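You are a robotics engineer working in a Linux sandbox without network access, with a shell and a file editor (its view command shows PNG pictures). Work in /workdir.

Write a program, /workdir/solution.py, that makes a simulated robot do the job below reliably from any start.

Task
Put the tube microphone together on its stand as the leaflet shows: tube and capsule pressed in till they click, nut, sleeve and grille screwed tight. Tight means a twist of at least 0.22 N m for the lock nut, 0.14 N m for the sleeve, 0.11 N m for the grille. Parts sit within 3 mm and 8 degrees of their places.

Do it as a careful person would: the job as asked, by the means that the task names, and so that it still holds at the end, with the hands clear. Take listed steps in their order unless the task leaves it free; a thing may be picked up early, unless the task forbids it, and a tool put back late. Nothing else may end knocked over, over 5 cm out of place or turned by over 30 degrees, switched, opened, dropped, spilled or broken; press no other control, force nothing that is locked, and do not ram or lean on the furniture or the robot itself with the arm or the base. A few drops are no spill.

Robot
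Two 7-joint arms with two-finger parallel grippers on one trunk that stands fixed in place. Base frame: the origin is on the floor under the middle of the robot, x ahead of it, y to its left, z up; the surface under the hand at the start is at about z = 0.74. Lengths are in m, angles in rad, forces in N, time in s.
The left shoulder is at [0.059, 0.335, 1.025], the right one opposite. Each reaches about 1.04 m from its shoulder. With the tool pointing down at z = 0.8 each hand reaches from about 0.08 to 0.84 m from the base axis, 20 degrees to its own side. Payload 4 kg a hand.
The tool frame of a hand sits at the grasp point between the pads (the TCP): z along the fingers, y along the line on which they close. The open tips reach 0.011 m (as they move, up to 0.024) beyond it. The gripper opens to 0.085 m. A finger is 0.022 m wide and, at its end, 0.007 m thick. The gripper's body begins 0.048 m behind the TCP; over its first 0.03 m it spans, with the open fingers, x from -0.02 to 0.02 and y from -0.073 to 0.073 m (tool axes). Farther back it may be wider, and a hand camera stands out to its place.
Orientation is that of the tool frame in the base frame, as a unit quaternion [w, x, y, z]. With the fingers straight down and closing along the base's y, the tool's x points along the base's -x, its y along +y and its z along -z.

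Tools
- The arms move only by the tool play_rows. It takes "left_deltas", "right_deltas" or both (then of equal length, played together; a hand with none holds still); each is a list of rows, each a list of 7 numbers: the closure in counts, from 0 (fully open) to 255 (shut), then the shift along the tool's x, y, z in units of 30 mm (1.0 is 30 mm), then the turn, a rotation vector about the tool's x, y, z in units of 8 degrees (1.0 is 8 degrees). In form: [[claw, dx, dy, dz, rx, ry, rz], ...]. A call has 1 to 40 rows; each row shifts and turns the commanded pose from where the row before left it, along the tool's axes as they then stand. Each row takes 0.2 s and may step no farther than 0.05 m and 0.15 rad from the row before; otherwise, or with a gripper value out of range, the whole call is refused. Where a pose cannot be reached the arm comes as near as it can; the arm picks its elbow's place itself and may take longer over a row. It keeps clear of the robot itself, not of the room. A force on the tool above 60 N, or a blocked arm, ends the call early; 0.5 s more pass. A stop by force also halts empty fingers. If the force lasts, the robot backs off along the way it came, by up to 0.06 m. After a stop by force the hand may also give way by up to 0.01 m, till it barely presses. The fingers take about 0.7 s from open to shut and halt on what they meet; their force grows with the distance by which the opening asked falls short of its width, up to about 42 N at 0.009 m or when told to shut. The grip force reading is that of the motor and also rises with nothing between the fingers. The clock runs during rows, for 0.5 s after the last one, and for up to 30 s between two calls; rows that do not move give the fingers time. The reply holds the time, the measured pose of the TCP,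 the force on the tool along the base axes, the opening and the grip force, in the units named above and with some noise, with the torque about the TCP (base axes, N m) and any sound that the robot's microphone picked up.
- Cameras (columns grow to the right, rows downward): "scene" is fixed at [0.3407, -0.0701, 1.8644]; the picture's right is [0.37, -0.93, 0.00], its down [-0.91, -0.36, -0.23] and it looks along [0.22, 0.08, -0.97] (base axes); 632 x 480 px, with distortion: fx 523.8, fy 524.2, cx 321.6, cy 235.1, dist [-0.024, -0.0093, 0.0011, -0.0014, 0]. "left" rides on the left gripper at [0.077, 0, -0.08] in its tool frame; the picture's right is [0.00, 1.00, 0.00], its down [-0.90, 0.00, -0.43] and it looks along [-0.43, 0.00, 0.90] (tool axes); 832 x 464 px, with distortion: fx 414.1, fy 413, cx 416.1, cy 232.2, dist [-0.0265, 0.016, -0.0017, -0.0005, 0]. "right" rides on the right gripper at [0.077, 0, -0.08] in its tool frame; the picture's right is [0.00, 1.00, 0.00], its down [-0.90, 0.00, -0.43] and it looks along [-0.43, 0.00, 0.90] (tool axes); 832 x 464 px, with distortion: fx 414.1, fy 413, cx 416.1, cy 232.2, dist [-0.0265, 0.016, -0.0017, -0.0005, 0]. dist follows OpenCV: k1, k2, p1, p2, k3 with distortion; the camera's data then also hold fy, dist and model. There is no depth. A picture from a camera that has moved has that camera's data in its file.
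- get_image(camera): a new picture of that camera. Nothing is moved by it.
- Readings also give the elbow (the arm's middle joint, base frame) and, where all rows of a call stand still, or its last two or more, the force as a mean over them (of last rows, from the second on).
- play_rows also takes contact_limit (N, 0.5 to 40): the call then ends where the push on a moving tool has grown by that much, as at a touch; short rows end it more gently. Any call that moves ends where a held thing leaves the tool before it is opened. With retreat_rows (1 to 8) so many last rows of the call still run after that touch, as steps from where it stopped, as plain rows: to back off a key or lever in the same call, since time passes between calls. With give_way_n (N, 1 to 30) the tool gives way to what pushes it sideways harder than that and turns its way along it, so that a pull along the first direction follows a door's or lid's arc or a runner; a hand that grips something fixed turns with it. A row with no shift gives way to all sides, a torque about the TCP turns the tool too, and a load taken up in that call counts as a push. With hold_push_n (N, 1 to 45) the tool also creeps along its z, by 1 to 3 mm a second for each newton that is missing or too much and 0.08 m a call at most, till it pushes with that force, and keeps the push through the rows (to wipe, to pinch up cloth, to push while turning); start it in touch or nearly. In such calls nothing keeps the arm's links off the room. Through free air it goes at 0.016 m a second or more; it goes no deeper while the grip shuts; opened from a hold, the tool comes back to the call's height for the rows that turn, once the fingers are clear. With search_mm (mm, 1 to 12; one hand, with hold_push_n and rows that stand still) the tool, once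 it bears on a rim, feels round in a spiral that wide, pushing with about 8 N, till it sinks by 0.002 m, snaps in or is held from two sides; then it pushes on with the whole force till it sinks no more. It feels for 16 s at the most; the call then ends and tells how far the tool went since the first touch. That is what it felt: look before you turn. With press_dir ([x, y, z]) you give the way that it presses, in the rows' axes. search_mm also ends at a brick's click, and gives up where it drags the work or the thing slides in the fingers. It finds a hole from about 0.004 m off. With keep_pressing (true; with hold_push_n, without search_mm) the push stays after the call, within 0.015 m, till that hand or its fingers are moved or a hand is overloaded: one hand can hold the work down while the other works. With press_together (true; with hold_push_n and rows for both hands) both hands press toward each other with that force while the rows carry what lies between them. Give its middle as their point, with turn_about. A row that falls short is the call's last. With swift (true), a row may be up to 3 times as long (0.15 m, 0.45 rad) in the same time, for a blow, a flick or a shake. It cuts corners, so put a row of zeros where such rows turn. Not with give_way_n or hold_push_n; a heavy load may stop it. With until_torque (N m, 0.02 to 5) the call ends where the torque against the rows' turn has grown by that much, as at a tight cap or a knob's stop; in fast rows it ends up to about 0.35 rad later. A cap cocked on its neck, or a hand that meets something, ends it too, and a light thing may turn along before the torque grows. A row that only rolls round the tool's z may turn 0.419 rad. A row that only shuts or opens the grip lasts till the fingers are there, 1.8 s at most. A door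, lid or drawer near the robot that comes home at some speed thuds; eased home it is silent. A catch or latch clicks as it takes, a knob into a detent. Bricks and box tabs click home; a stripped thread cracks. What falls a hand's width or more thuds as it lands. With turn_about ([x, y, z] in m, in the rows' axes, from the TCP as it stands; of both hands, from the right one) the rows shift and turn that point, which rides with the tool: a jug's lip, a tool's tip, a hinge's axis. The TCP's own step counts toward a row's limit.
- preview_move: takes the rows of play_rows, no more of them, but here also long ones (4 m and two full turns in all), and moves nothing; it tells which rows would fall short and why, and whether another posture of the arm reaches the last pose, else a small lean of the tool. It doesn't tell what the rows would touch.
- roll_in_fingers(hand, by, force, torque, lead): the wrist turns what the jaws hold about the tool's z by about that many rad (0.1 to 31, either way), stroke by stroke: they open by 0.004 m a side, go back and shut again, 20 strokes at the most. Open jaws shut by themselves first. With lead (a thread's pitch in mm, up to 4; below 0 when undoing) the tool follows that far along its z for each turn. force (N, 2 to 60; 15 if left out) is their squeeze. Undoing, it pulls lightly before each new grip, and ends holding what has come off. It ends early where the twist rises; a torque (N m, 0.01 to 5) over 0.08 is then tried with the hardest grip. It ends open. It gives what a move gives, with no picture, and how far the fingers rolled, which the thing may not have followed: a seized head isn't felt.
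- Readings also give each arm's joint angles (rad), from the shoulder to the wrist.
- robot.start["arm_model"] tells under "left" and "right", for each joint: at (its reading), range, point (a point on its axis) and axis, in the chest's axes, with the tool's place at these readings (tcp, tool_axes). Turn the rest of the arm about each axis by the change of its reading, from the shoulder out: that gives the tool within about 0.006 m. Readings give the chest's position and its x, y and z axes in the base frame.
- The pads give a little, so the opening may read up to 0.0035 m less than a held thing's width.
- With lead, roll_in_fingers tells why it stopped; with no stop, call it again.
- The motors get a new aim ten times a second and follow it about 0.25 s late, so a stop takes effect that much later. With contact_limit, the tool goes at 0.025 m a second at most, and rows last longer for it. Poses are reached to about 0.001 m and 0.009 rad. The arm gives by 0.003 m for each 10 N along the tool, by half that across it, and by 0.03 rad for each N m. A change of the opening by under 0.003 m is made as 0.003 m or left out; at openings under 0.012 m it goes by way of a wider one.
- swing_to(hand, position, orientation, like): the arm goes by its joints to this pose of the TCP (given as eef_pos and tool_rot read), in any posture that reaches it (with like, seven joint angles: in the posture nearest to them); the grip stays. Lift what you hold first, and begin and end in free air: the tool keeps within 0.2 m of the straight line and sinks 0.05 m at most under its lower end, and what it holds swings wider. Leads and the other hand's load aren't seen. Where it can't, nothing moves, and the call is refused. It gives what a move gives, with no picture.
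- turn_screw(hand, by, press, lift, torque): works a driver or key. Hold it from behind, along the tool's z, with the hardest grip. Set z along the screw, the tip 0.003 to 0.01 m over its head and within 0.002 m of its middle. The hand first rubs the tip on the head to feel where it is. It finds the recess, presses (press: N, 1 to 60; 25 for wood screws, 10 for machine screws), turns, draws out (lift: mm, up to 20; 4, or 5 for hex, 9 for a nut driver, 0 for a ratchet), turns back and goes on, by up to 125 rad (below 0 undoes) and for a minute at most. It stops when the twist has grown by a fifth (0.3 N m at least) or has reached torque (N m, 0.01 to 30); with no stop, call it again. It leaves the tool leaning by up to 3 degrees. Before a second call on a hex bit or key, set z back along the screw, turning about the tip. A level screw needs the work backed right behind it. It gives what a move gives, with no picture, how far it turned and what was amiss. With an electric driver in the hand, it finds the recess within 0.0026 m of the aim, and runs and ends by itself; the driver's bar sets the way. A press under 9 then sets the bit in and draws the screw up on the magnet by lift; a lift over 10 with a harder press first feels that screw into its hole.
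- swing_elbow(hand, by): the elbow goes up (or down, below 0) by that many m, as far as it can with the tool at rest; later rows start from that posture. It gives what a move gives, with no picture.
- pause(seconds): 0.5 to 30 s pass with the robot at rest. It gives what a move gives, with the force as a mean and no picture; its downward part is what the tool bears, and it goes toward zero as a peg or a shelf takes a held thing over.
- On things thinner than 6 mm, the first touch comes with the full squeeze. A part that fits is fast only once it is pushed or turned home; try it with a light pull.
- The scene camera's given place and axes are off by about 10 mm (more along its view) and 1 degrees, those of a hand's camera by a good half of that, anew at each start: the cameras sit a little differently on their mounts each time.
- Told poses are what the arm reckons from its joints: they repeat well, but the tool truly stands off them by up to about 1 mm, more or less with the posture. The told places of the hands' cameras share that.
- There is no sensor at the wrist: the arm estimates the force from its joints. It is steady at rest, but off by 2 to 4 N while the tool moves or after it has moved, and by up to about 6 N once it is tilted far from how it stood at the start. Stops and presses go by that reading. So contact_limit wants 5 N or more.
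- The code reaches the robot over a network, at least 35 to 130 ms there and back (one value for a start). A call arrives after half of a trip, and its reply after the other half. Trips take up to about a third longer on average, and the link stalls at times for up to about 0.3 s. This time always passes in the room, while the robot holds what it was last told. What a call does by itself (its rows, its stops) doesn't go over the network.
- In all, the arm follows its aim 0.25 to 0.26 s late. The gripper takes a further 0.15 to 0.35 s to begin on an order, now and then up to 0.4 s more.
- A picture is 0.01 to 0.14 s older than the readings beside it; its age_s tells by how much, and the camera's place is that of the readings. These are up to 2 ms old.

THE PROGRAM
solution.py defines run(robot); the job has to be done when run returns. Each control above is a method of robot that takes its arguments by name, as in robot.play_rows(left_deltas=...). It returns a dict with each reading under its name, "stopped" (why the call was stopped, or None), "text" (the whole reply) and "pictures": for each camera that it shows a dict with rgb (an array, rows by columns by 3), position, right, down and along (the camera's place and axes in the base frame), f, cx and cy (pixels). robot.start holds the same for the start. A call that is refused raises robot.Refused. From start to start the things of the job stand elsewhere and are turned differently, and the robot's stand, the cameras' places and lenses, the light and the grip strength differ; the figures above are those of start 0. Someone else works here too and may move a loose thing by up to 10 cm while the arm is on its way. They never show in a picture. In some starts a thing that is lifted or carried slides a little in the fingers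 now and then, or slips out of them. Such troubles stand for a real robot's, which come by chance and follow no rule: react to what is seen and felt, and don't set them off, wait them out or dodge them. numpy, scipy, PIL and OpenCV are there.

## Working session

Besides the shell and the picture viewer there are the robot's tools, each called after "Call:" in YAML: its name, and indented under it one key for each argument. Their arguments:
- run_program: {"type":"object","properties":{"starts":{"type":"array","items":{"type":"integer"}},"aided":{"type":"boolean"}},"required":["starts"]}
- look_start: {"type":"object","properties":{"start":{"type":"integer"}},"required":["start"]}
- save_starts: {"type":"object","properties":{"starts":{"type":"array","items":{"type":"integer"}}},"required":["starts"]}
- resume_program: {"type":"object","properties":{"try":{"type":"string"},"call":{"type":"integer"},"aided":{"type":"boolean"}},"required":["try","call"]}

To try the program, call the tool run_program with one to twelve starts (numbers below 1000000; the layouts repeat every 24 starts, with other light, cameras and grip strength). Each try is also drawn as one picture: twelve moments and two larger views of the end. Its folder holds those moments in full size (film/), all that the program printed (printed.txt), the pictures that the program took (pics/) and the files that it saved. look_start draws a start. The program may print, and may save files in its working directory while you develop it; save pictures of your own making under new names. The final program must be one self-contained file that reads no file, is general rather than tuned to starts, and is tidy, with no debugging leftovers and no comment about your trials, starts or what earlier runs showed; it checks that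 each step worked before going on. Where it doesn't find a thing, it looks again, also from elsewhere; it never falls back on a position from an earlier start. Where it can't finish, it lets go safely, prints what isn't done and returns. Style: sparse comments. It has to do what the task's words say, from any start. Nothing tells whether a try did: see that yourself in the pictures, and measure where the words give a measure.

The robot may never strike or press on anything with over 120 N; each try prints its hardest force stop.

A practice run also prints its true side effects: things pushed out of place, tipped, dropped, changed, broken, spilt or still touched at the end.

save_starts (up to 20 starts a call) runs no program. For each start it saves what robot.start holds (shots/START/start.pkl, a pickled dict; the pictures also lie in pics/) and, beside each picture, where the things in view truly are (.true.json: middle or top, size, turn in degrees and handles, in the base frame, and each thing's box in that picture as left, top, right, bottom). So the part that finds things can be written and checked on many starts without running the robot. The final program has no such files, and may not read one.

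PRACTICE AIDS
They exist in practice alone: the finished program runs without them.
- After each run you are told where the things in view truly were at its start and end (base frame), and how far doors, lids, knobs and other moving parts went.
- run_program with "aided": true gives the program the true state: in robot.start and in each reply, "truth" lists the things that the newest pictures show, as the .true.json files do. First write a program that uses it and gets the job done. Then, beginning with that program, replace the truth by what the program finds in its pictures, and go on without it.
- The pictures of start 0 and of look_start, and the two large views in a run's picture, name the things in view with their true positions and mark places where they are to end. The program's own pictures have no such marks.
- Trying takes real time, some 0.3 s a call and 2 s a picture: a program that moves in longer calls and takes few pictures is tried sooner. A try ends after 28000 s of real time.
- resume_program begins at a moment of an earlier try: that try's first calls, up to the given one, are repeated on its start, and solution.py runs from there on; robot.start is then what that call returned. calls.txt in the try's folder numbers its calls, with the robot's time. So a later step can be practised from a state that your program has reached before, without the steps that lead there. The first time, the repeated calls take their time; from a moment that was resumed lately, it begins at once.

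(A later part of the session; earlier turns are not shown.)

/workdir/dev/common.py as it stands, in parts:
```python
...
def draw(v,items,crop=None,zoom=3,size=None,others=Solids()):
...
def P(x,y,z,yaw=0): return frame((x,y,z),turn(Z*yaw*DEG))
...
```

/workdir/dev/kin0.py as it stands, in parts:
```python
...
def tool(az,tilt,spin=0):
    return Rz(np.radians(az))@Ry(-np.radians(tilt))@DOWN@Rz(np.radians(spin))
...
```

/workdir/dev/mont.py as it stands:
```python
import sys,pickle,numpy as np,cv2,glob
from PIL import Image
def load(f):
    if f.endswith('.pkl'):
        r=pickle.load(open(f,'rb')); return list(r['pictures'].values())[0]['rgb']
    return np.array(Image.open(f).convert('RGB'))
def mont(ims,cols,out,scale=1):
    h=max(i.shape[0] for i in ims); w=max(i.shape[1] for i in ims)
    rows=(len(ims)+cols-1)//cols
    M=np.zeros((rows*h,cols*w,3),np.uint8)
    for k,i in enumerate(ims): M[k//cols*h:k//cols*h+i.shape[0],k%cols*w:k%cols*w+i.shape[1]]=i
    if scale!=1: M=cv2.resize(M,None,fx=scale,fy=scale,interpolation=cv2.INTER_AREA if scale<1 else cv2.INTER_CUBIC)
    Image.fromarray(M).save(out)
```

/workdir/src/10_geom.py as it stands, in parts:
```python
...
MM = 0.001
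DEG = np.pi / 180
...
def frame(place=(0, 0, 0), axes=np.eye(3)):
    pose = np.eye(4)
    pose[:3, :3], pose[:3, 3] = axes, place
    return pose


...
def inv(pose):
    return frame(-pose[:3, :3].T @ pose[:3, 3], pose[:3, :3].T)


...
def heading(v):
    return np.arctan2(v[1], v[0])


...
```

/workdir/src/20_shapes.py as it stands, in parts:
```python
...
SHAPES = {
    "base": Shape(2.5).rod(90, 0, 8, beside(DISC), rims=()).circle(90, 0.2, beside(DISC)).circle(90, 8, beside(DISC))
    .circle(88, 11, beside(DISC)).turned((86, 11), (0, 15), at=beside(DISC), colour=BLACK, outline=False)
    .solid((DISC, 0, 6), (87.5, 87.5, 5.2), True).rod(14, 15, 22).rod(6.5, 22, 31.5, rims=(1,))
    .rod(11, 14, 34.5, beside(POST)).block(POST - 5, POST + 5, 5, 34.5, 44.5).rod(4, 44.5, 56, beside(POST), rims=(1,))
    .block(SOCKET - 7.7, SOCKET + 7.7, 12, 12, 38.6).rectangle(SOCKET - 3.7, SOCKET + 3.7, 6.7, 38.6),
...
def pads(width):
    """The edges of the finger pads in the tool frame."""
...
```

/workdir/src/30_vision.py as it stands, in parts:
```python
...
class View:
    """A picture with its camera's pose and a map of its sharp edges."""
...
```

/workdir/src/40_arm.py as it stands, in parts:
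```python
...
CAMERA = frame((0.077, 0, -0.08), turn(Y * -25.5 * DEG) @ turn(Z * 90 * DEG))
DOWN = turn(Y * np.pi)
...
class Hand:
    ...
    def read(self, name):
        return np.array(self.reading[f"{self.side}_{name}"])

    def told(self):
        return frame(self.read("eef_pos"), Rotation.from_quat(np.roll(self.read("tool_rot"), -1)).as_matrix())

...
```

```bash
cd /workdir; cut -c1-330 runs/007_start18/log.txt | sed -n 17,135p; cat > dev/ov.py <<'E'
import sys,glob; sys.path.insert(0,'/workdir/dev')
from mont import *
d=glob.glob(f'/workdir/runs/{sys.argv[1]}*')[0]; lo=int(sys.argv[2]) if len(sys.argv)>2 else 0; hi=int(sys.argv[3]) if len(sys.argv)>3 else 9999
pat=sys.argv[4] if len(sys.argv)>4 else ''
F=[f for f in glob.glob(d+'/ov_*.jpg') if lo<=int(f.split('/')[-1].split('_')[1])<=hi and pat in f.split('/')[-1]]
F.sort(key=lambda f:[int(x) for x in f.split('/')[-1].split('_')[1:3]])
n=len(F); cols=min(n,4 if n<=12 else 6); print(n)
mont([load(f) for f in F],cols,'/workdir/pics/a.png',1 if cols<=4 else 0.66)
E
python3 dev/ov.py 007 17 100
```

```text
  left [ 1.2  3.  -8.2] z=[-0.003 -0.008  1.   ] hx=-0.0 [494.1 147.3 740.5] z=[-0.  0.  1.] hx=-179.7 0.3730947233490155
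#16 pause {'seconds': 0.5} t=50.0
  checkpoint cal at call 16
  ring 1.0848996129738897 left 10.0 0.052000000000000005 0.042
#17 swing_to {'hand': 'left', 'position': [0.475, -0.125, 0.91], 'orientation': [0.049, 0.94, 0.279, 0.19]} t=53.4 pos=[0.4754, -0.1253, 0.9107] F=[-0.1, -0.3, -1.1] T=[0.07, 0.0, -0.02] w=0.0852 g=0.1
#18 swing_to {'hand': 'left', 'position': [0.584, 0.319, 0.847], 'orientation': [-0.066, 0.647, 0.758, 0.057]} t=56.1 pos=[0.5845, 0.3191, 0.8466] F=[-0.4, -2.1, 0.3] T=[0.27, -0.22, -0.01] w=0.0852 g=0.2
#19 get_image {'camera': 'left'}
  fit ring [583.4 336.4 740.3] z=[ 0. -0.  1.] hx=-36.0 moved [0.35 0.35 0.25] 0.0 sup 0.36
#20 play_rows {'left_deltas': '2 rows claw 0 sum [0.01 0.01 1.32 0.02 0.01 0.01]'} t=57.3 pos=[0.5834, 0.3262, 0.8076] F=[1.7, -0.7, 1.0] T=[0.0, 0.19, 0.1] w=0.0852 g=0.0 | ["left joints allow a turn about the tool's z of: [5.76, -2.094]"] {"left joints allow a turn about the tool's z of": [5.76, -2.094]}
#21 get_image {'camera': 'left'}
  fit ring [583.4 336.7 741.2] z=[ 0. -0.  1.] hx=-36.0 moved [0.05 0.32 0.92] 0.0 sup 0.37
#22 play_rows {'left_deltas': '1 rows claw 99 sum [0. 0. 0. 0. 0. 0.]'} t=58.7 pos=[0.5835, 0.3259, 0.8079] F=[1.7, -0.6, 0.9] T=[-0.01, 0.19, 0.1] w=0.0524 g=0.0 | ["left joints allow a turn about the tool's z of: [5.76, -2.094]"] {"left joints allow a turn about the tool's z of": [5.76, -2.094]}
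#23 play_rows {'left_deltas': '2 rows claw 99 sum [ 0.02  0.02  1.31 -0.01 -0.   -0.02]', 'contact_limit': 8} t=60.8 pos=[0.5824, 0.3335, 0.7691] F=[1.1, -1.0, -0.1] T=[0.16, 0.11, -0.01] w=0.0524 g=0.0 | ["left joints allow a turn about the tool's z of: [5.76, -2.094]"] {"left joints allow a turn about the tool's z of": [5.76, 
#24 play_rows {'left_deltas': '1 rows claw 99 sum [-0.01  0.01 -0.01 -0.01 -0.   -0.02]'} t=61.6 pos=[0.5834, 0.3335, 0.7691] F=[0.2, -1.2, -0.7] T=[0.18, -0.01, -0.03] w=0.0524 g=0.1 | ["left joints allow a turn about the tool's z of: [5.76, -2.094]"] {"left joints allow a turn about the tool's z of": [5.76, -2.094]}
#25 play_rows {'left_deltas': '1 rows claw 99 sum [-0.   -0.02 -0.   -0.01 -0.   -0.02]'} t=62.4 pos=[0.5821, 0.3334, 0.7689] F=[0.6, -1.9, -1.0] T=[0.26, 0.06, -0.02] w=0.0524 g=0.0 | ["left joints allow a turn about the tool's z of: [5.76, -2.094]"] {"left joints allow a turn about the tool's z of": [5.76, -2.094]}
#26 play_rows {'left_deltas': '1 rows claw 99 sum [-0.    0.02 -0.01 -0.02 -0.    0.05]'} t=63.3 pos=[0.583, 0.333, 0.7697] F=[0.5, -0.6, -1.6] T=[0.09, 0.06, -0.03] w=0.0524 g=0.1 | ["left joints allow a turn about the tool's z of: [5.76, -2.094]"] {"left joints allow a turn about the tool's z of": [5.76, -2.094]}
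#27 play_rows {'left_deltas': '1 rows claw 177 sum [0. 0. 0. 0. 0. 0.]'} t=64.8 pos=[0.583, 0.3333, 0.7698] F=[0.6, -0.7, -0.6] T=[0.08, 0.04, -0.02] w=0.0256 g=3.7 | ["left joints allow a turn about the tool's z of: [5.76, -2.094]"] {"left joints allow a turn about the tool's z of": [5.76, -2.094]}
#28 play_rows {'left_deltas': '5 rows claw 177 sum [ 0.29  0.02 -1.64  0.    0.    0.  ]'} t=66.4 pos=[0.5832, 0.3327, 0.8198] F=[0.3, -2.3, -1.1] T=[0.25, 0.12, 0.08] w=0.0256 g=3.9 | ["left joints allow a turn about the tool's z of: [5.585, -2.094]"] {"left joints allow a turn about the tool's z of": [5.585, -2.094]}
  held [-2.1 -0.  28.4] z=[ 0.173  0.009 -0.985] hx=134.5 0.0256
#29 swing_to {'hand': 'left', 'position': [0.492, 0.144, 0.84], 'orientation': [-0.053, 0.789, 0.609, 0.069]} t=68.2 pos=[0.4922, 0.1435, 0.8408] F=[-1.0, -0.7, 0.2] T=[0.1, -0.02, 0.0] w=0.0256 g=3.5
#30 get_image {'camera': 'left'}
  fit ring [493.7 146.4 809.7] z=[ 0.006 -0.021  1.   ] hx=-59.7 moved [-0.13 -0.46 -2.25] 0.9 sup 0.12
  fit base [494.1 147.1 740.6] z=[-0.  0.  1.] hx=-179.7 moved [-0.03 -0.2   0.12] 0.0 sup 0.36
#31 play_rows {'left_deltas': '3 rows claw 177 sum [-0.1  -0.01  0.85 -0.06 -0.13 -0.02]'} t=69.7 pos=[0.4919, 0.1456, 0.814] F=[0.7, -0.9, -0.6] T=[0.15, 0.15, 0.1] w=0.0256 g=3.6 | ["left joints allow a turn about the tool's z of: [5.76, -2.269]"] {"left joints allow a turn about the tool's z of": [5.76, -2.269]}
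#32 play_rows {'left_deltas': '1 rows claw 177 sum [-0.02  0.02 -0.04 -0.03  0.03  0.01]'} t=70.4 pos=[0.4929, 0.1448, 0.8154] F=[0.5, -0.7, -0.1] T=[0.07, 0.16, 0.05] w=0.0256 g=4.0 | ["left joints allow a turn about the tool's z of: [5.76, -2.269]"] {"left joints allow a turn about the tool's z of": [5.76, -2.269]}
#33 play_rows {'left_deltas': '1 rows claw 177 sum [-0.01 -0.02  0.01  0.03  0.   -0.  ]'} t=71.2 pos=[0.4918, 0.1445, 0.815] F=[0.6, -1.0, -0.5] T=[0.13, 0.17, 0.06] w=0.0256 g=3.6 | ["left joints allow a turn about the tool's z of: [5.76, -2.269]"] {"left joints allow a turn about the tool's z of": [5.76, -2.269]}
#34 get_image {'camera': 'left'}
  fit ring [493.5 146.7 784. ] z=[-0.003  0.001  1.   ] hx=-59.6 moved [-0.06 -0.2  -0.48] 0.0 sup 0.11
  fit base [494.  147.2 740.8] z=[0. 0. 1.] hx=-179.7 moved [-0.16  0.02  0.13] 0.0 sup 0.32
#35 play_rows {'left_deltas': '1 rows claw 177 sum [-0.03  0.    0.28  0.03  0.01 -0.  ]'} t=72.4 pos=[0.4922, 0.1451, 0.8068] F=[-0.7, -1.6, 0.4] T=[0.19, -0.07, 0.09] w=0.0256 g=4.1 | ["left joints allow a turn about the tool's z of: [5.76, -2.269]"] {"left joints allow a turn about the tool's z of": [5.76, -2.269]}
#36 play_rows {'left_deltas': '1 rows claw 177 sum [-0.    0.    0.01 -0.05 -0.02 -0.01]'} t=73.2 pos=[0.4922, 0.1452, 0.8069] F=[-1.4, -0.9, -0.2] T=[0.13, -0.19, 0.06] w=0.0256 g=4.0 | ["left joints allow a turn about the tool's z of: [5.76, -2.269]"] {"left joints allow a turn about the tool's z of": [5.76, -2.269]}
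#37 play_rows {'left_deltas': '1 rows claw 177 sum [-0.01  0.    0.01  0.03  0.01 -0.  ]'} t=73.9 pos=[0.4924, 0.1453, 0.8057] F=[-0.4, -1.0, -0.3] T=[0.12, -0.07, 0.05] w=0.0256 g=3.4 | ["left joints allow a turn about the tool's z of: [5.76, -2.269]"] {"left joints allow a turn about the tool's z of": [5.76, -2.269]}
  held [-3.2 -0.  31. ] z=[ 0.159  0.009 -0.987] hx=134.6 0.0256
#38 pause {'seconds': 0.5} t=75.0
  checkpoint hover_ring at call 38
#39 play_rows {'left_deltas': '4 rows claw 177 sum [-0.09 -0.01  0.48  0.03  0.01 -0.  ]', 'contact_limit': 7} t=76.6 pos=[0.493, 0.1447, 0.795] F=[-0.3, -1.7, 0.5] T=[0.2, -0.15, 0.11] w=0.028 g=6.9 | ["left joints allow a turn about the tool's z of: [5.76, -2.269]", "stopped in row 4 (left hand): the force on the tool changed 
#40 play_rows {'left_deltas': '3 rows claw 177 sum [0. 0. 0. 0. 0. 0.]'} t=77.8 pos=[0.4929, 0.1447, 0.795] F=[1.8, -1.5, -0.2] T=[0.23, -0.17, 0.1] w=0.028 g=6.9 | ["left joints allow a turn about the tool's z of: [5.76, -2.269]"] {"left joints allow a turn about the tool's z of": [5.76, -2.269]}
  ring stopped stopped in row 4 (left hand): the force on the tool changed by as much as was asked; the commanded pose now lies on the row's line, as far along as the tool got in base [-0.7  0.1 22.9] z=[0.001 0.008 1.   ] hx=120.0 [ 1.8 -1.5 -0.2]
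#41 play_rows {'left_deltas': '1 rows claw 129 sum [0. 0. 0. 0. 0. 0.]'} t=79.0 pos=[0.4918, 0.1445, 0.7949] F=[0.1, -0.7, -0.8] T=[0.08, -0.02, 0.11] w=0.0424 g=0.0 | ["left joints allow a turn about the tool's z of: [5.76, -2.269]"] {"left joints allow a turn about the tool's z of": [5.76, -2.269]}
#42 play_rows {'left_deltas': '3 rows claw 129 sum [ 0.   -0.   -1.67  0.    0.    0.  ]'} t=80.1 pos=[0.4901, 0.1364, 0.8449] F=[0.6, -0.8, -1.9] T=[0.19, 0.09, 0.08] w=0.0424 g=0.1 | ["left joints allow a turn about the tool's z of: [5.76, -2.269]"] {"left joints allow a turn about the tool's z of": [5.76, -2.269]}
#43 play_rows {'left_deltas': '1 rows claw 0 sum [0. 0. 0. 0. 0. 0.]'} t=81.5 pos=[0.4901, 0.1367, 0.8452] F=[0.3, -0.2, -0.9] T=[0.09, 0.06, 0.05] w=0.0852 g=0.0 | ["left joints allow a turn about the tool's z of: [5.76, -2.269]"] {"left joints allow a turn about the tool's z of": [5.76, -2.269]}
#44 get_image {'camera': 'left'}
  fit ring [494.6 148.1 767.8] z=[0.001 0.002 1.   ] hx=-179.7 moved [0.67 0.97 5.07] 0.1 sup 0.31
  seen [-0.7 -1.  27.1] z=[-0.001 -0.002  1.   ] hx=-0.0 0.3052261379839126
  mount 0.4634429736068379 left 0.0 0.0766 0.0666
#45 swing_to {'hand': 'left', 'position': [0.705, 0.278, 0.854], 'orientation': [0.0, 0.588, 0.809, -0.0]} t=85.8 pos=[0.7052, 0.2783, 0.8533] F=[-0.3, -0.4, -0.5] T=[0.06, -0.11, 0.02] w=0.0852 g=0.0
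#46 get_image {'camera': 'left'}
  fit mount [706.7 281.2 740.7] z=[0. 0. 1.] hx=-86.7 moved [-0.52  0.23  0.65] 0.3 sup 0.24
#47 play_rows {'left_deltas': '2 rows claw 0 sum [ 0.07  0.04  1.3  -0.01 -0.04 -0.04]'} t=87.0 pos=[0.7059, 0.2805, 0.8139] F=[-0.6, -0.7, -0.3] T=[0.08, -0.03, 0.04] w=0.0852 g=0.1 | ["left joints allow a turn about the tool's z of: [5.411, -1.396]"] {"left joints allow a turn about the tool's z of": [5.411, -1.396]}
#48 get_image {'camera': 'left'}
  fit mount [706.4 281.3 740.9] z=[-0.  0.  1.] hx=-86.6 moved [-0.3   0.09  0.25] 0.1 sup 0.22
#49 play_rows {'left_deltas': '1 rows claw 25 sum [0. 0. 0. 0. 0. 0.]'} t=88.6 pos=[0.7054, 0.2811, 0.8143] F=[-0.9, -0.8, -0.7] T=[0.13, -0.06, 0.04] w=0.0772 g=0.1 | ["left joints allow a turn about the tool's z of: [5.411, -1.396]"] {"left joints allow a turn about the tool's z of": [5.411, -1.396]}
#50 play_rows {'left_deltas': '2 rows claw 25 sum [-0.01 -0.01  1.33  0.04  0.03  0.01]', 'contact_limit': 8} t=90.7 pos=[0.7055, 0.2805, 0.7746] F=[-0.4, -1.7, 0.0] T=[0.25, -0.06, 0.11] w=0.0772 g=0.1 | ["left joints allow a turn about the tool's z of: [5.411, -1.396]"] {"left joints allow a turn about the tool's z of": [5.411
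#51 play_rows {'left_deltas': '1 rows claw 25 sum [ 0.01 -0.    0.   -0.02  0.02  0.01]'} t=91.5 pos=[0.7056, 0.2805, 0.7751] F=[-1.1, -1.3, 0.2] T=[0.2, -0.16, 0.1] w=0.0772 g=0.1 | ["left joints allow a turn about the tool's z of: [5.411, -1.396]"] {"left joints allow a turn about the tool's z of": [5.411, -1.396]}
#52 play_rows {'left_deltas': '1 rows claw 25 sum [ 0.01 -0.    0.02 -0.02  0.02 -0.06]'} t=92.3 pos=[0.7053, 0.2807, 0.7741] F=[-0.3, -0.9, -0.5] T=[0.11, -0.06, 0.05] w=0.0772 g=0.0 | ["left joints allow a turn about the tool's z of: [5.585, -1.396]"] {"left joints allow a turn about the tool's z of": [5.585, -1.396]}
#53 play_rows {'left_deltas': '1 rows claw 25 sum [ 0.    0.   -0.01  0.05 -0.03  0.01]'} t=93.0 pos=[0.7054, 0.2807, 0.775] F=[0.7, -0.8, -1.4] T=[0.06, 0.1, 0.01] w=0.0772 g=0.1 | ["left joints allow a turn about the tool's z of: [5.411, -1.396]"] {"left joints allow a turn about the tool's z of": [5.411, -1.396]}
#54 play_rows {'left_deltas': '1 rows claw 115 sum [0. 0. 0. 0. 0. 0.]'} t=94.9 pos=[0.7054, 0.2808, 0.7749] F=[0.5, -0.9, -1.3] T=[0.07, 0.07, 0.0] w=0.052 g=24.8 | ["left joints allow a turn about the tool's z of: [5.411, -1.396]"] {"left joints allow a turn about the tool's z of": [5.411, -1.396]}
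#55 play_rows {'left_deltas': '5 rows claw 115 sum [-0.   -0.01 -1.67  0.    0.    0.  ]'} t=96.5 pos=[0.7052, 0.2813, 0.8245] F=[0.5, -0.9, -2.3] T=[0.08, 0.0, -0.02] w=0.052 g=25.8 | ["left joints allow a turn about the tool's z of: [5.411, -1.396]"] {"left joints allow a turn about the tool's z of": [5.411, -1.396]}
  held [ 0.1  0.  33.8] z=[-0.002 -0.003 -1.   ] hx=-164.9 0.052
#56 swing_to {'hand': 'left', 'position': [0.817, 0.044, 1.082], 'orientation': [0.324, 0.733, 0.58, 0.148]} t=98.4 pos=[0.8168, 0.0432, 1.0827] F=[-0.3, 1.0, -2.1] T=[-0.15, -0.1, -0.04] w=0.052 g=25.1
#57 swing_to {'hand': 'left', 'position': [0.493, 0.147, 0.87], 'orientation': [0.0, 0.991, 0.133, -0.0]} t=102.3 pos=[0.4924, 0.1465, 0.8701] F=[0.7, -0.1, -1.1] T=[0.07, 0.06, 0.03] w=0.052 g=25.6
#58 get_image {'camera': 'left'}
  fit mount [492.7 147.3 835.6] z=[0.013 0.004 1.   ] hx=-179.6 moved [-0.69 -0.16 -0.53] 0.9 sup 0.17
  fit base [493.8 147.3 740.7] z=[0. 0. 1.] hx=-179.9 moved [-0.14  0.13 -0.07] 0.2 sup 0.36
#59 play_rows {'left_deltas': '3 rows claw 115 sum [0.02 0.   0.9  0.   0.09 0.04]'} t=103.9 pos=[0.4935, 0.147, 0.8435] F=[-1.4, -1.3, -1.4] T=[0.19, -0.19, 0.07] w=0.052 g=25.2 | ["left joints allow a turn about the tool's z of: [4.712, -3.316]"] {"left joints allow a turn about the tool's z of": [4.712, -3.316]}
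#60 play_rows {'left_deltas': '1 rows claw 115 sum [-0.02  0.01  0.01  0.02  0.04 -0.01]'} t=104.7 pos=[0.4932, 0.1466, 0.843] F=[-0.8, -1.6, -0.9] T=[0.21, -0.07, 0.09] w=0.052 g=24.7 | ["left joints allow a turn about the tool's z of: [4.712, -3.316]"] {"left joints allow a turn about the tool's z of": [4.712, -3.316]}
#61 play_rows {'left_deltas': '1 rows claw 115 sum [-0.01 -0.   -0.01  0.04 -0.05 -0.01]'} t=105.4 pos=[0.4933, 0.1466, 0.843] F=[-0.2, -1.4, -1.6] T=[0.22, 0.01, 0.07] w=0.052 g=25.3 | ["left joints allow a turn about the tool's z of: [4.712, -3.316]"] {"left joints allow a turn about the tool's z of": [4.712, -3.316]}
#62 get_image {'camera': 'left'}
  fit mount [493.7 147.6 808.4] z=[ 0.006 -0.003  1.   ] hx=179.9 moved [-0.08  0.   -0.09] 0.2 sup 0.18
  fit base [493.8 147.2 740.8] z=[0. 0. 1.] hx=-179.9 moved [ 0.   -0.08  0.11] 0.0 sup 0.39
#63 play_rows {'left_deltas': '1 rows claw 115 sum [-0.01  0.    0.29 -0.04  0.03 -0.02]'} t=106.7 pos=[0.4929, 0.1464, 0.8343] F=[-1.4, -0.8, -2.2] T=[0.13, -0.23, 0.07] w=0.052 g=24.9 | ["left joints allow a turn about the tool's z of: [4.712, -3.316]"] {"left joints allow a turn about the tool's z of": [4.712, -3.316]}
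  held [-0.7 -0.  34.4] z=[ 0.016 -0.005 -1.   ] hx=-164.9 0.052
#64 pause {'seconds': 0.5} t=107.7
  checkpoint hover_mount at call 64
#65 play_rows {'left_deltas': '7 rows claw 115 sum [-0.02  0.    0.93 -0.   -0.01  0.01]', 'contact_limit': 7} t=109.4 pos=[0.494, 0.1459, 0.8231] F=[3.5, -1.2, -0.3] T=[0.28, 0.02, -0.03] w=0.052 g=25.3 | ["left joints allow a turn about the tool's z of: [4.712, -3.316]", "stopped in row 6 (left hand): the force on the tool cha
#66 play_rows {'left_deltas': '3 rows claw 115 sum [0. 0. 0. 0. 0. 0.]'} t=110.6 pos=[0.494, 0.1459, 0.8231] F=[3.4, -1.3, -0.5] T=[0.27, 0.0, -0.03] w=0.052 g=25.3 | ["left joints allow a turn about the tool's z of: [4.712, -3.316]"] {"left joints allow a turn about the tool's z of": [4.712, -3.316]}
  mount stopped stopped in row 6 (left hand): the force on the tool changed by as much as was asked; the commanded pose now lies on the row's line, as far along as the tool got in base [-1.1  0.7 47.7] z=[ 0.003 -0.001  1.   ] hx=0.1 [ 3.4 -1.3 -0.5]
#67 play_rows {'left_deltas': '1 rows claw 55 sum [0. 0. 0. 0. 0. 0.]'} t=111.8 pos=[0.4924, 0.1464, 0.8218] F=[-0.4, -1.1, 0.3] T=[0.21, -0.04, 0.0] w=0.0664 g=0.0 | ["left joints allow a turn about the tool's z of: [4.712, -3.316]"] {"left joints allow a turn about the tool's z of": [4.712, -3.316]}
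#68 play_rows {'left_deltas': '3 rows claw 55 sum [-0.   -0.   -1.67  0.    0.    0.  ]'} t=112.9 pos=[0.4918, 0.1458, 0.873] F=[-1.0, -1.8, -2.0] T=[0.26, -0.15, -0.01] w=0.0664 g=0.0 | ["left joints allow a turn about the tool's z of: [4.712, -3.316]"] {"left joints allow a turn about the tool's z of": [4.712, -3.316]}
#69 play_rows {'left_deltas': '1 rows claw 0 sum [0. 0. 0. 0. 0. 0.]'} t=114.1 pos=[0.4918, 0.1458, 0.8729] F=[-1.2, -1.8, -1.9] T=[0.27, -0.18, 0.0] w=0.0852 g=0.1 | ["left joints allow a turn about the tool's z of: [4.712, -3.316]"] {"left joints allow a turn about the tool's z of": [4.712, -3.316]}
#70 get_image {'camera': 'left'}
  fit mount [493.8 147.5 775.6] z=[0.006 0.009 1.   ] hx=-179.3 moved [-0.04  0.31  0.32] 0.9 sup 0.16
  seen [ 0.  -0.3 34.8] z=[-0.006 -0.009  1.   ] hx=0.6 0.15996721737907627
  nut 0.7049074924346467 left 0.0 0.052000000000000005 0.042
#71 swing_to {'hand': 'left', 'position': [0.491, 0.518, 0.847], 'orientation': [0.0, 0.857, 0.515, -0.0]} t=118.3 pos=[0.4905, 0.5189, 0.8474] F=[-1.1, -2.5, 0.0] T=[0.46, -0.26, 0.11] w=0.0852 g=0.1
#72 get_image {'camera': 'left'}
  fit nut [493.3 519.8 739.9] z=[-0. -0.  1.] hx=47.0 moved [ 0.32  0.75 -0.11] 0.0 sup 0.28
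#73 play_rows {'left_deltas': '3 rows claw 0 sum [ 0.04  0.05  1.33  0.    0.   -0.02]'} t=119.7 pos=[0.4926, 0.5187, 0.8074] F=[-0.1, -1.2, 1.3] T=[0.15, 0.0, 0.07] w=0.0852 g=0.1 | ["left joints allow a turn about the tool's z of: [4.712, -3.316]"] {"left joints allow a turn about the tool's z of": [4.712, -3.316]}
#74 get_image {'camera': 'left'}
  fit nut [493.3 519.7 739.8] z=[-0. -0.  1.] hx=47.0 moved [-0.01 -0.09 -0.1 ] 0.0 sup 0.27
#75 play_rows {'left_deltas': '1 rows claw 99 sum [0. 0. 0. 0. 0. 0.]'} t=121.3 pos=[0.4924, 0.5187, 0.8076] F=[-0.1, -1.2, 1.3] T=[0.15, -0.01, 0.07] w=0.0524 g=0.1 | ["left joints allow a turn about the tool's z of: [4.712, -3.316]"] {"left joints allow a turn about the tool's z of": [4.712, -3.316]}
#76 play_rows {'left_deltas': '3 rows claw 99 sum [ 0.01 -0.01  1.34 -0.01 -0.01  0.03]', 'contact_limit': 8} t=123.5 pos=[0.4928, 0.5188, 0.7671] F=[-0.8, -1.3, 1.3] T=[0.28, -0.09, 0.19] w=0.0524 g=0.0 | ["left joints allow a turn about the tool's z of: [4.712, -3.316]"] {"left joints allow a turn about the tool's z of": [4.71
#77 play_rows {'left_deltas': '1 rows claw 99 sum [ 0.   -0.02 -0.01 -0.01 -0.01 -0.02]'} t=124.2 pos=[0.4926, 0.52, 0.7672] F=[-0.9, -1.0, 1.3] T=[0.23, -0.15, 0.18] w=0.0524 g=0.0 | ["left joints allow a turn about the tool's z of: [4.712, -3.316]"] {"left joints allow a turn about the tool's z of": [4.712, -3.316]}
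#78 play_rows {'left_deltas': '1 rows claw 99 sum [-0.03  0.   -0.   -0.01 -0.01 -0.02]'} t=125.0 pos=[0.4918, 0.5187, 0.7673] F=[0.3, -0.9, 0.2] T=[0.2, 0.04, 0.16] w=0.0524 g=0.0 | ["left joints allow a turn about the tool's z of: [4.712, -3.316]"] {"left joints allow a turn about the tool's z of": [4.712, -3.316]}
#79 play_rows {'left_deltas': '1 rows claw 99 sum [0.02 0.01 0.   0.02 0.05 0.03]'} t=125.8 pos=[0.493, 0.5188, 0.7675] F=[-0.1, -1.8, 0.5] T=[0.32, 0.0, 0.14] w=0.0524 g=0.1 | ["left joints allow a turn about the tool's z of: [4.712, -3.316]"] {"left joints allow a turn about the tool's z of": [4.712, -3.316]}
#80 play_rows {'left_deltas': '1 rows claw 189 sum [0. 0. 0. 0. 0. 0.]'} t=127.7 pos=[0.493, 0.5187, 0.7675] F=[0.0, -2.0, 0.2] T=[0.36, 0.05, 0.14] w=0.0276 g=24.9 | ["left joints allow a turn about the tool's z of: [4.712, -3.316]"] {"left joints allow a turn about the tool's z of": [4.712, -3.316]}
#81 play_rows {'left_deltas': '5 rows claw 189 sum [ 0.   -0.   -1.67  0.    0.    0.  ]'} t=129.2 pos=[0.4928, 0.519, 0.8186] F=[-1.7, 0.5, -2.0] T=[-0.09, -0.27, -0.03] w=0.0276 g=24.8 | ["left joints allow a turn about the tool's z of: [4.712, -3.316]"] {"left joints allow a turn about the tool's z of": [4.712, -3.316]}
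  held [ 0.   0.  27.5] z=[ 0.001 -0.002 -1.   ] hx=14.7 0.0276
#82 swing_to {'hand': 'left', 'position': [0.686, 0.24, 1.027], 'orientation': [0.149, 0.915, 0.238, 0.291]} t=131.8 pos=[0.6858, 0.241, 1.0262] F=[-0.1, -2.0, -1.7] T=[0.16, -0.02, 0.16] w=0.0276 g=24.5
#83 swing_to {'hand': 'left', 'position': [0.429, 0.147, 0.864], 'orientation': [0.0, 1.0, 0.001, -0.0]} t=133.7 pos=[0.4272, 0.1479, 0.8627] F=[0.8, -1.7, -0.5] T=[0.22, 0.21, -0.07] w=0.0276 g=24.5
#84 get_image {'camera': 'left'}
  fit nut [426.5 148.3 830.8] z=[-0.032 -0.     0.999] hx=-14.4 moved [-2.21  0.01 -4.38] 1.8 sup 0.35
  fit base [494.2 147.  740.8] z=[0. 0. 1.] hx=-179.7 moved [ 0.33 -0.22  0.  ] 0.1 sup 0.32
#85 play_rows {'left_deltas': '2 rows claw 189 sum [ 0.17  0.06  0.72 -0.   -0.23  0.03]'} t=135.8 pos=[0.4341, 0.1445, 0.8432] F=[-1.8, -0.6, -1.4] T=[0.09, -0.3, 0.0] w=0.0276 g=24.3 | ["left joints allow a turn about the tool's z of: [4.538, -3.665]"] {"left joints allow a turn about the tool's z of": [4.538, -3.665]}
#86 play_rows {'left_deltas': '1 rows claw 189 sum [-0.06 -0.06  0.08  0.03  0.02 -0.03]'} t=136.6 pos=[0.4314, 0.1467, 0.8404] F=[-0.6, -0.9, 0.0] T=[0.17, -0.13, 0.1] w=0.0276 g=24.4 | ["left joints allow a turn about the tool's z of: [4.538, -3.665]"] {"left joints allow a turn about the tool's z of": [4.538, -3.665]}
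#87 play_rows {'left_deltas': '1 rows claw 189 sum [ 0.03  0.02 -0.02  0.03  0.02 -0.03]'} t=137.3 pos=[0.4327, 0.1458, 0.841] F=[-1.3, -1.2, -0.5] T=[0.21, -0.17, 0.08] w=0.0276 g=24.9 | ["left joints allow a turn about the tool's z of: [4.538, -3.665]"] {"left joints allow a turn about the tool's z of": [4.538, -3.665]}
#88 get_image {'camera': 'left'}
  fit nut [431.  146.6 809.5] z=[-0.01  -0.005  1.   ] hx=-14.3 moved [0.4  0.03 0.33] 0.3 sup 0.32
  fit base [494.  147.1 740.9] z=[-0.  0.  1.] hx=-179.7 moved [-0.16  0.11  0.15] 0.1 sup 0.30
#89 play_rows {'left_deltas': '1 rows claw 189 sum [-0.02 -0.01  0.31 -0.03 -0.08  0.04]'} t=138.6 pos=[0.4316, 0.1468, 0.8325] F=[-1.6, -1.6, 0.6] T=[0.14, -0.24, 0.09] w=0.0276 g=24.8 | ["left joints allow a turn about the tool's z of: [4.538, -3.665]"] {"left joints allow a turn about the tool's z of": [4.538, -3.665]}
#90 play_rows {'left_deltas': '1 rows claw 189 sum [ 0.01  0.02  0.02 -0.03  0.02 -0.03]'} t=139.3 pos=[0.4319, 0.1455, 0.8311] F=[-0.1, 0.2, 0.6] T=[-0.06, -0.02, 0.14] w=0.0276 g=24.9 | ["left joints allow a turn about the tool's z of: [4.538, -3.665]"] {"left joints allow a turn about the tool's z of": [4.538, -3.665]}
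#91 play_rows {'left_deltas': '1 rows claw 189 sum [-0.   -0.02 -0.02  0.04  0.01  0.03]'} t=140.1 pos=[0.4318, 0.1456, 0.8323] F=[0.2, 0.3, 0.1] T=[-0.08, 0.02, 0.11] w=0.0276 g=24.3 | ["left joints allow a turn about the tool's z of: [4.538, -3.665]"] {"left joints allow a turn about the tool's z of": [4.538, -3.665]}
  held [-1.8 -0.  31.5] z=[-0.035 -0.002 -0.999] hx=14.7 0.0276
#92 pause {'seconds': 0.5} t=141.2
  checkpoint hover_nut at call 92
#93 play_rows {'left_deltas': '5 rows claw 189 sum [ 0.02 -0.02  0.54 -0.03  0.02  0.03]', 'contact_limit': 7} t=142.5 pos=[0.4314, 0.1462, 0.8267] F=[-1.4, -0.8, -1.2] T=[0.14, 0.0, 0.09] w=0.0276 g=24.9 | ["left joints allow a turn about the tool's z of: [4.538, -3.665]", "stopped in row 4 (left hand): the force on the tool ch
#94 play_rows {'left_deltas': '3 rows claw 189 sum [0. 0. 0. 0. 0. 0.]'} t=143.7 pos=[0.4315, 0.1462, 0.8267] F=[-2.8, -1.3, -1.8] T=[0.11, -0.01, 0.09] w=0.0276 g=24.8 | ["left joints allow a turn about the tool's z of: [4.538, -3.665]"] {"left joints allow a turn about the tool's z of": [4.538, -3.665]}
  nut stopped stopped in row 4 (left hand): the force on the tool changed by as much as was asked; the commanded pose now lies on the row's line, as far along as the tool got in base [64.3 -0.1 54.1] z=[0.001 0.002 1.   ] hx=165.1 [-2.8 -1.3 -1.8]
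20
```

View /workdir/pics/a.png

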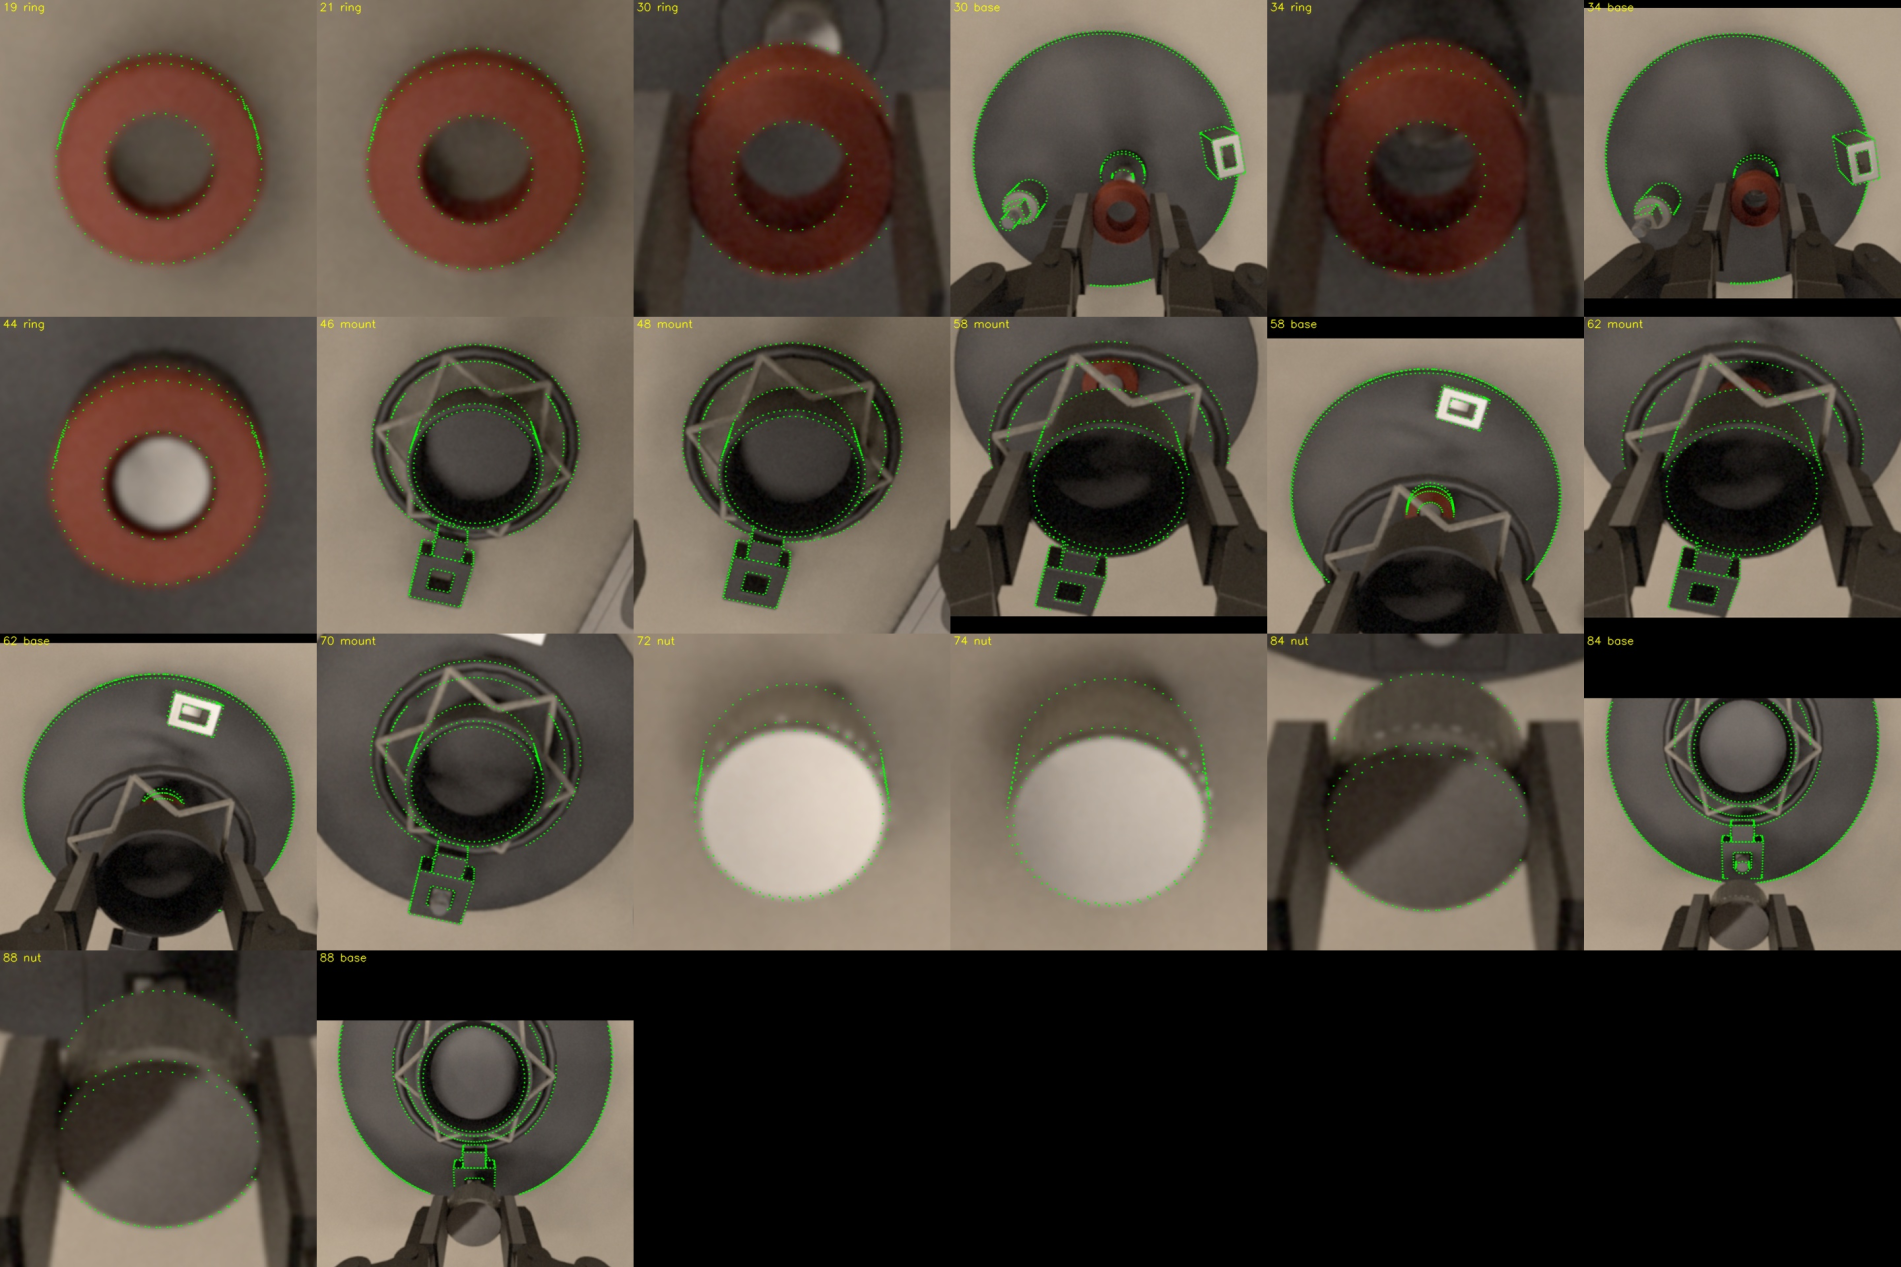

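```bash
cd /workdir; ls runs/007_start18/pics | tr '\n' ' '; cat runs/007_start18/pics/085_left.json; cat >> dev/common.py <<'E'
from PIL import Image
def rundir(r): return glob.glob(f'/workdir/runs/{r}*')[0]
def runview(r,n,mount=np.eye(4),cam=None):
    f=glob.glob(f'{rundir(r)}/pics/{n:03d}_{cam or "*"}.png')[0]; d=json.load(open(f[:-3]+'json')); d['rgb']=np.array(Image.open(f).convert('RGB'))
    v=View(d,mount); v.tool=v.told@inv(CAMERA); v.raw=d['rgb']; return v
def state(r,tag): return pickle.load(open(glob.glob(f'{rundir(r)}/state_*{tag}.pkl')[-1],'rb'))
def show(p): return f'{(p[:3,3]/MM).round(2)} z={p[:3,2].round(3)} hx={heading(p[:3,0])/DEG:.1f}'
E
```

```text
000_left.json 000_left.png 000_right.json 000_right.png 000_scene.json 000_scene.png 004_right.json 004_right.png 007_right.json 007_right.png 009_right.json 009_right.png 014_left.json 014_left.png 017_left.json 017_left.png 019_left.json 019_left.png 025_left.json 025_left.png 027_left.json 027_left.png 038_left.json 038_left.png 042_left.json 042_left.png 054_left.json 054_left.png 057_left.json 057_left.png 059_left.json 059_left.png 071_left.json 071_left.png 076_left.json 076_left.png 085_left.json 085_left.png 088_left.json 088_left.png 090_left.json 090_left.png 102_left.json 102_left.png 106_left.json 106_left.png {"position": [0.566, 0.1662, 0.9539], "right": [0.2646, -0.9644, -0.0016], "down": [-0.8762, -0.2411, 0.4172], "along": [-0.4028, -0.109, -0.9088], "f": 414.1, "cx": 416.1, "cy": 232.2, "fy": 413.0, "dist": [-0.0265, 0.016, -0.0017, -0.0005, 0], "model": "radial", "age_s": 0.022}
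```

```bash
cd /workdir; cat >> dev/common.py <<'E'
def runview(r,n,mount=np.eye(4),cam=None):
    d=rundir(r); calls=[int(l.split()[0][1:]) for l in open(d+'/log.txt') if l.startswith('#') and 'get_image' in l]
    F=sorted(f for f in glob.glob(d+'/pics/*.png') if not os.path.basename(f).startswith('000_')); F.sort(key=lambda f:int(os.path.basename(f).split('_')[0]))
    f=F[len(F)-len(calls)+calls.index(n)]; d=json.load(open(f[:-3]+'json')); d['rgb']=np.array(Image.open(f).convert('RGB'))
    v=View(d,mount); v.tool=v.told@inv(CAMERA); v.raw=d['rgb']; return v
E
cat > /tmp/t.py <<'E'
exec(open('/workdir/dev/common.py').read())
s=state('007','hover_nut'); m=s['hands'][0]['mount']
v=runview('007',84,m); v2=runview('007',88,m)
h0=frame((0,0,.0275),DOWN); h1=s['hands'][0]['held']
ims=[draw(x,[(SHAPES['nut'],x.tool@h),(pads(0.0276),x.tool)],crop=(300,170,230,230),size=800) for x in (v,) for h in (h0,h1)]
for n in (72,74):
    x=runview('007',n,m); ims.append(draw(x,[(SHAPES['nut'],P(.4933,.5197,.7398))],size=800))
mont(ims,2,'pics/a.png')
E
python3 /tmp/t.py
```

```text
(no output)
```

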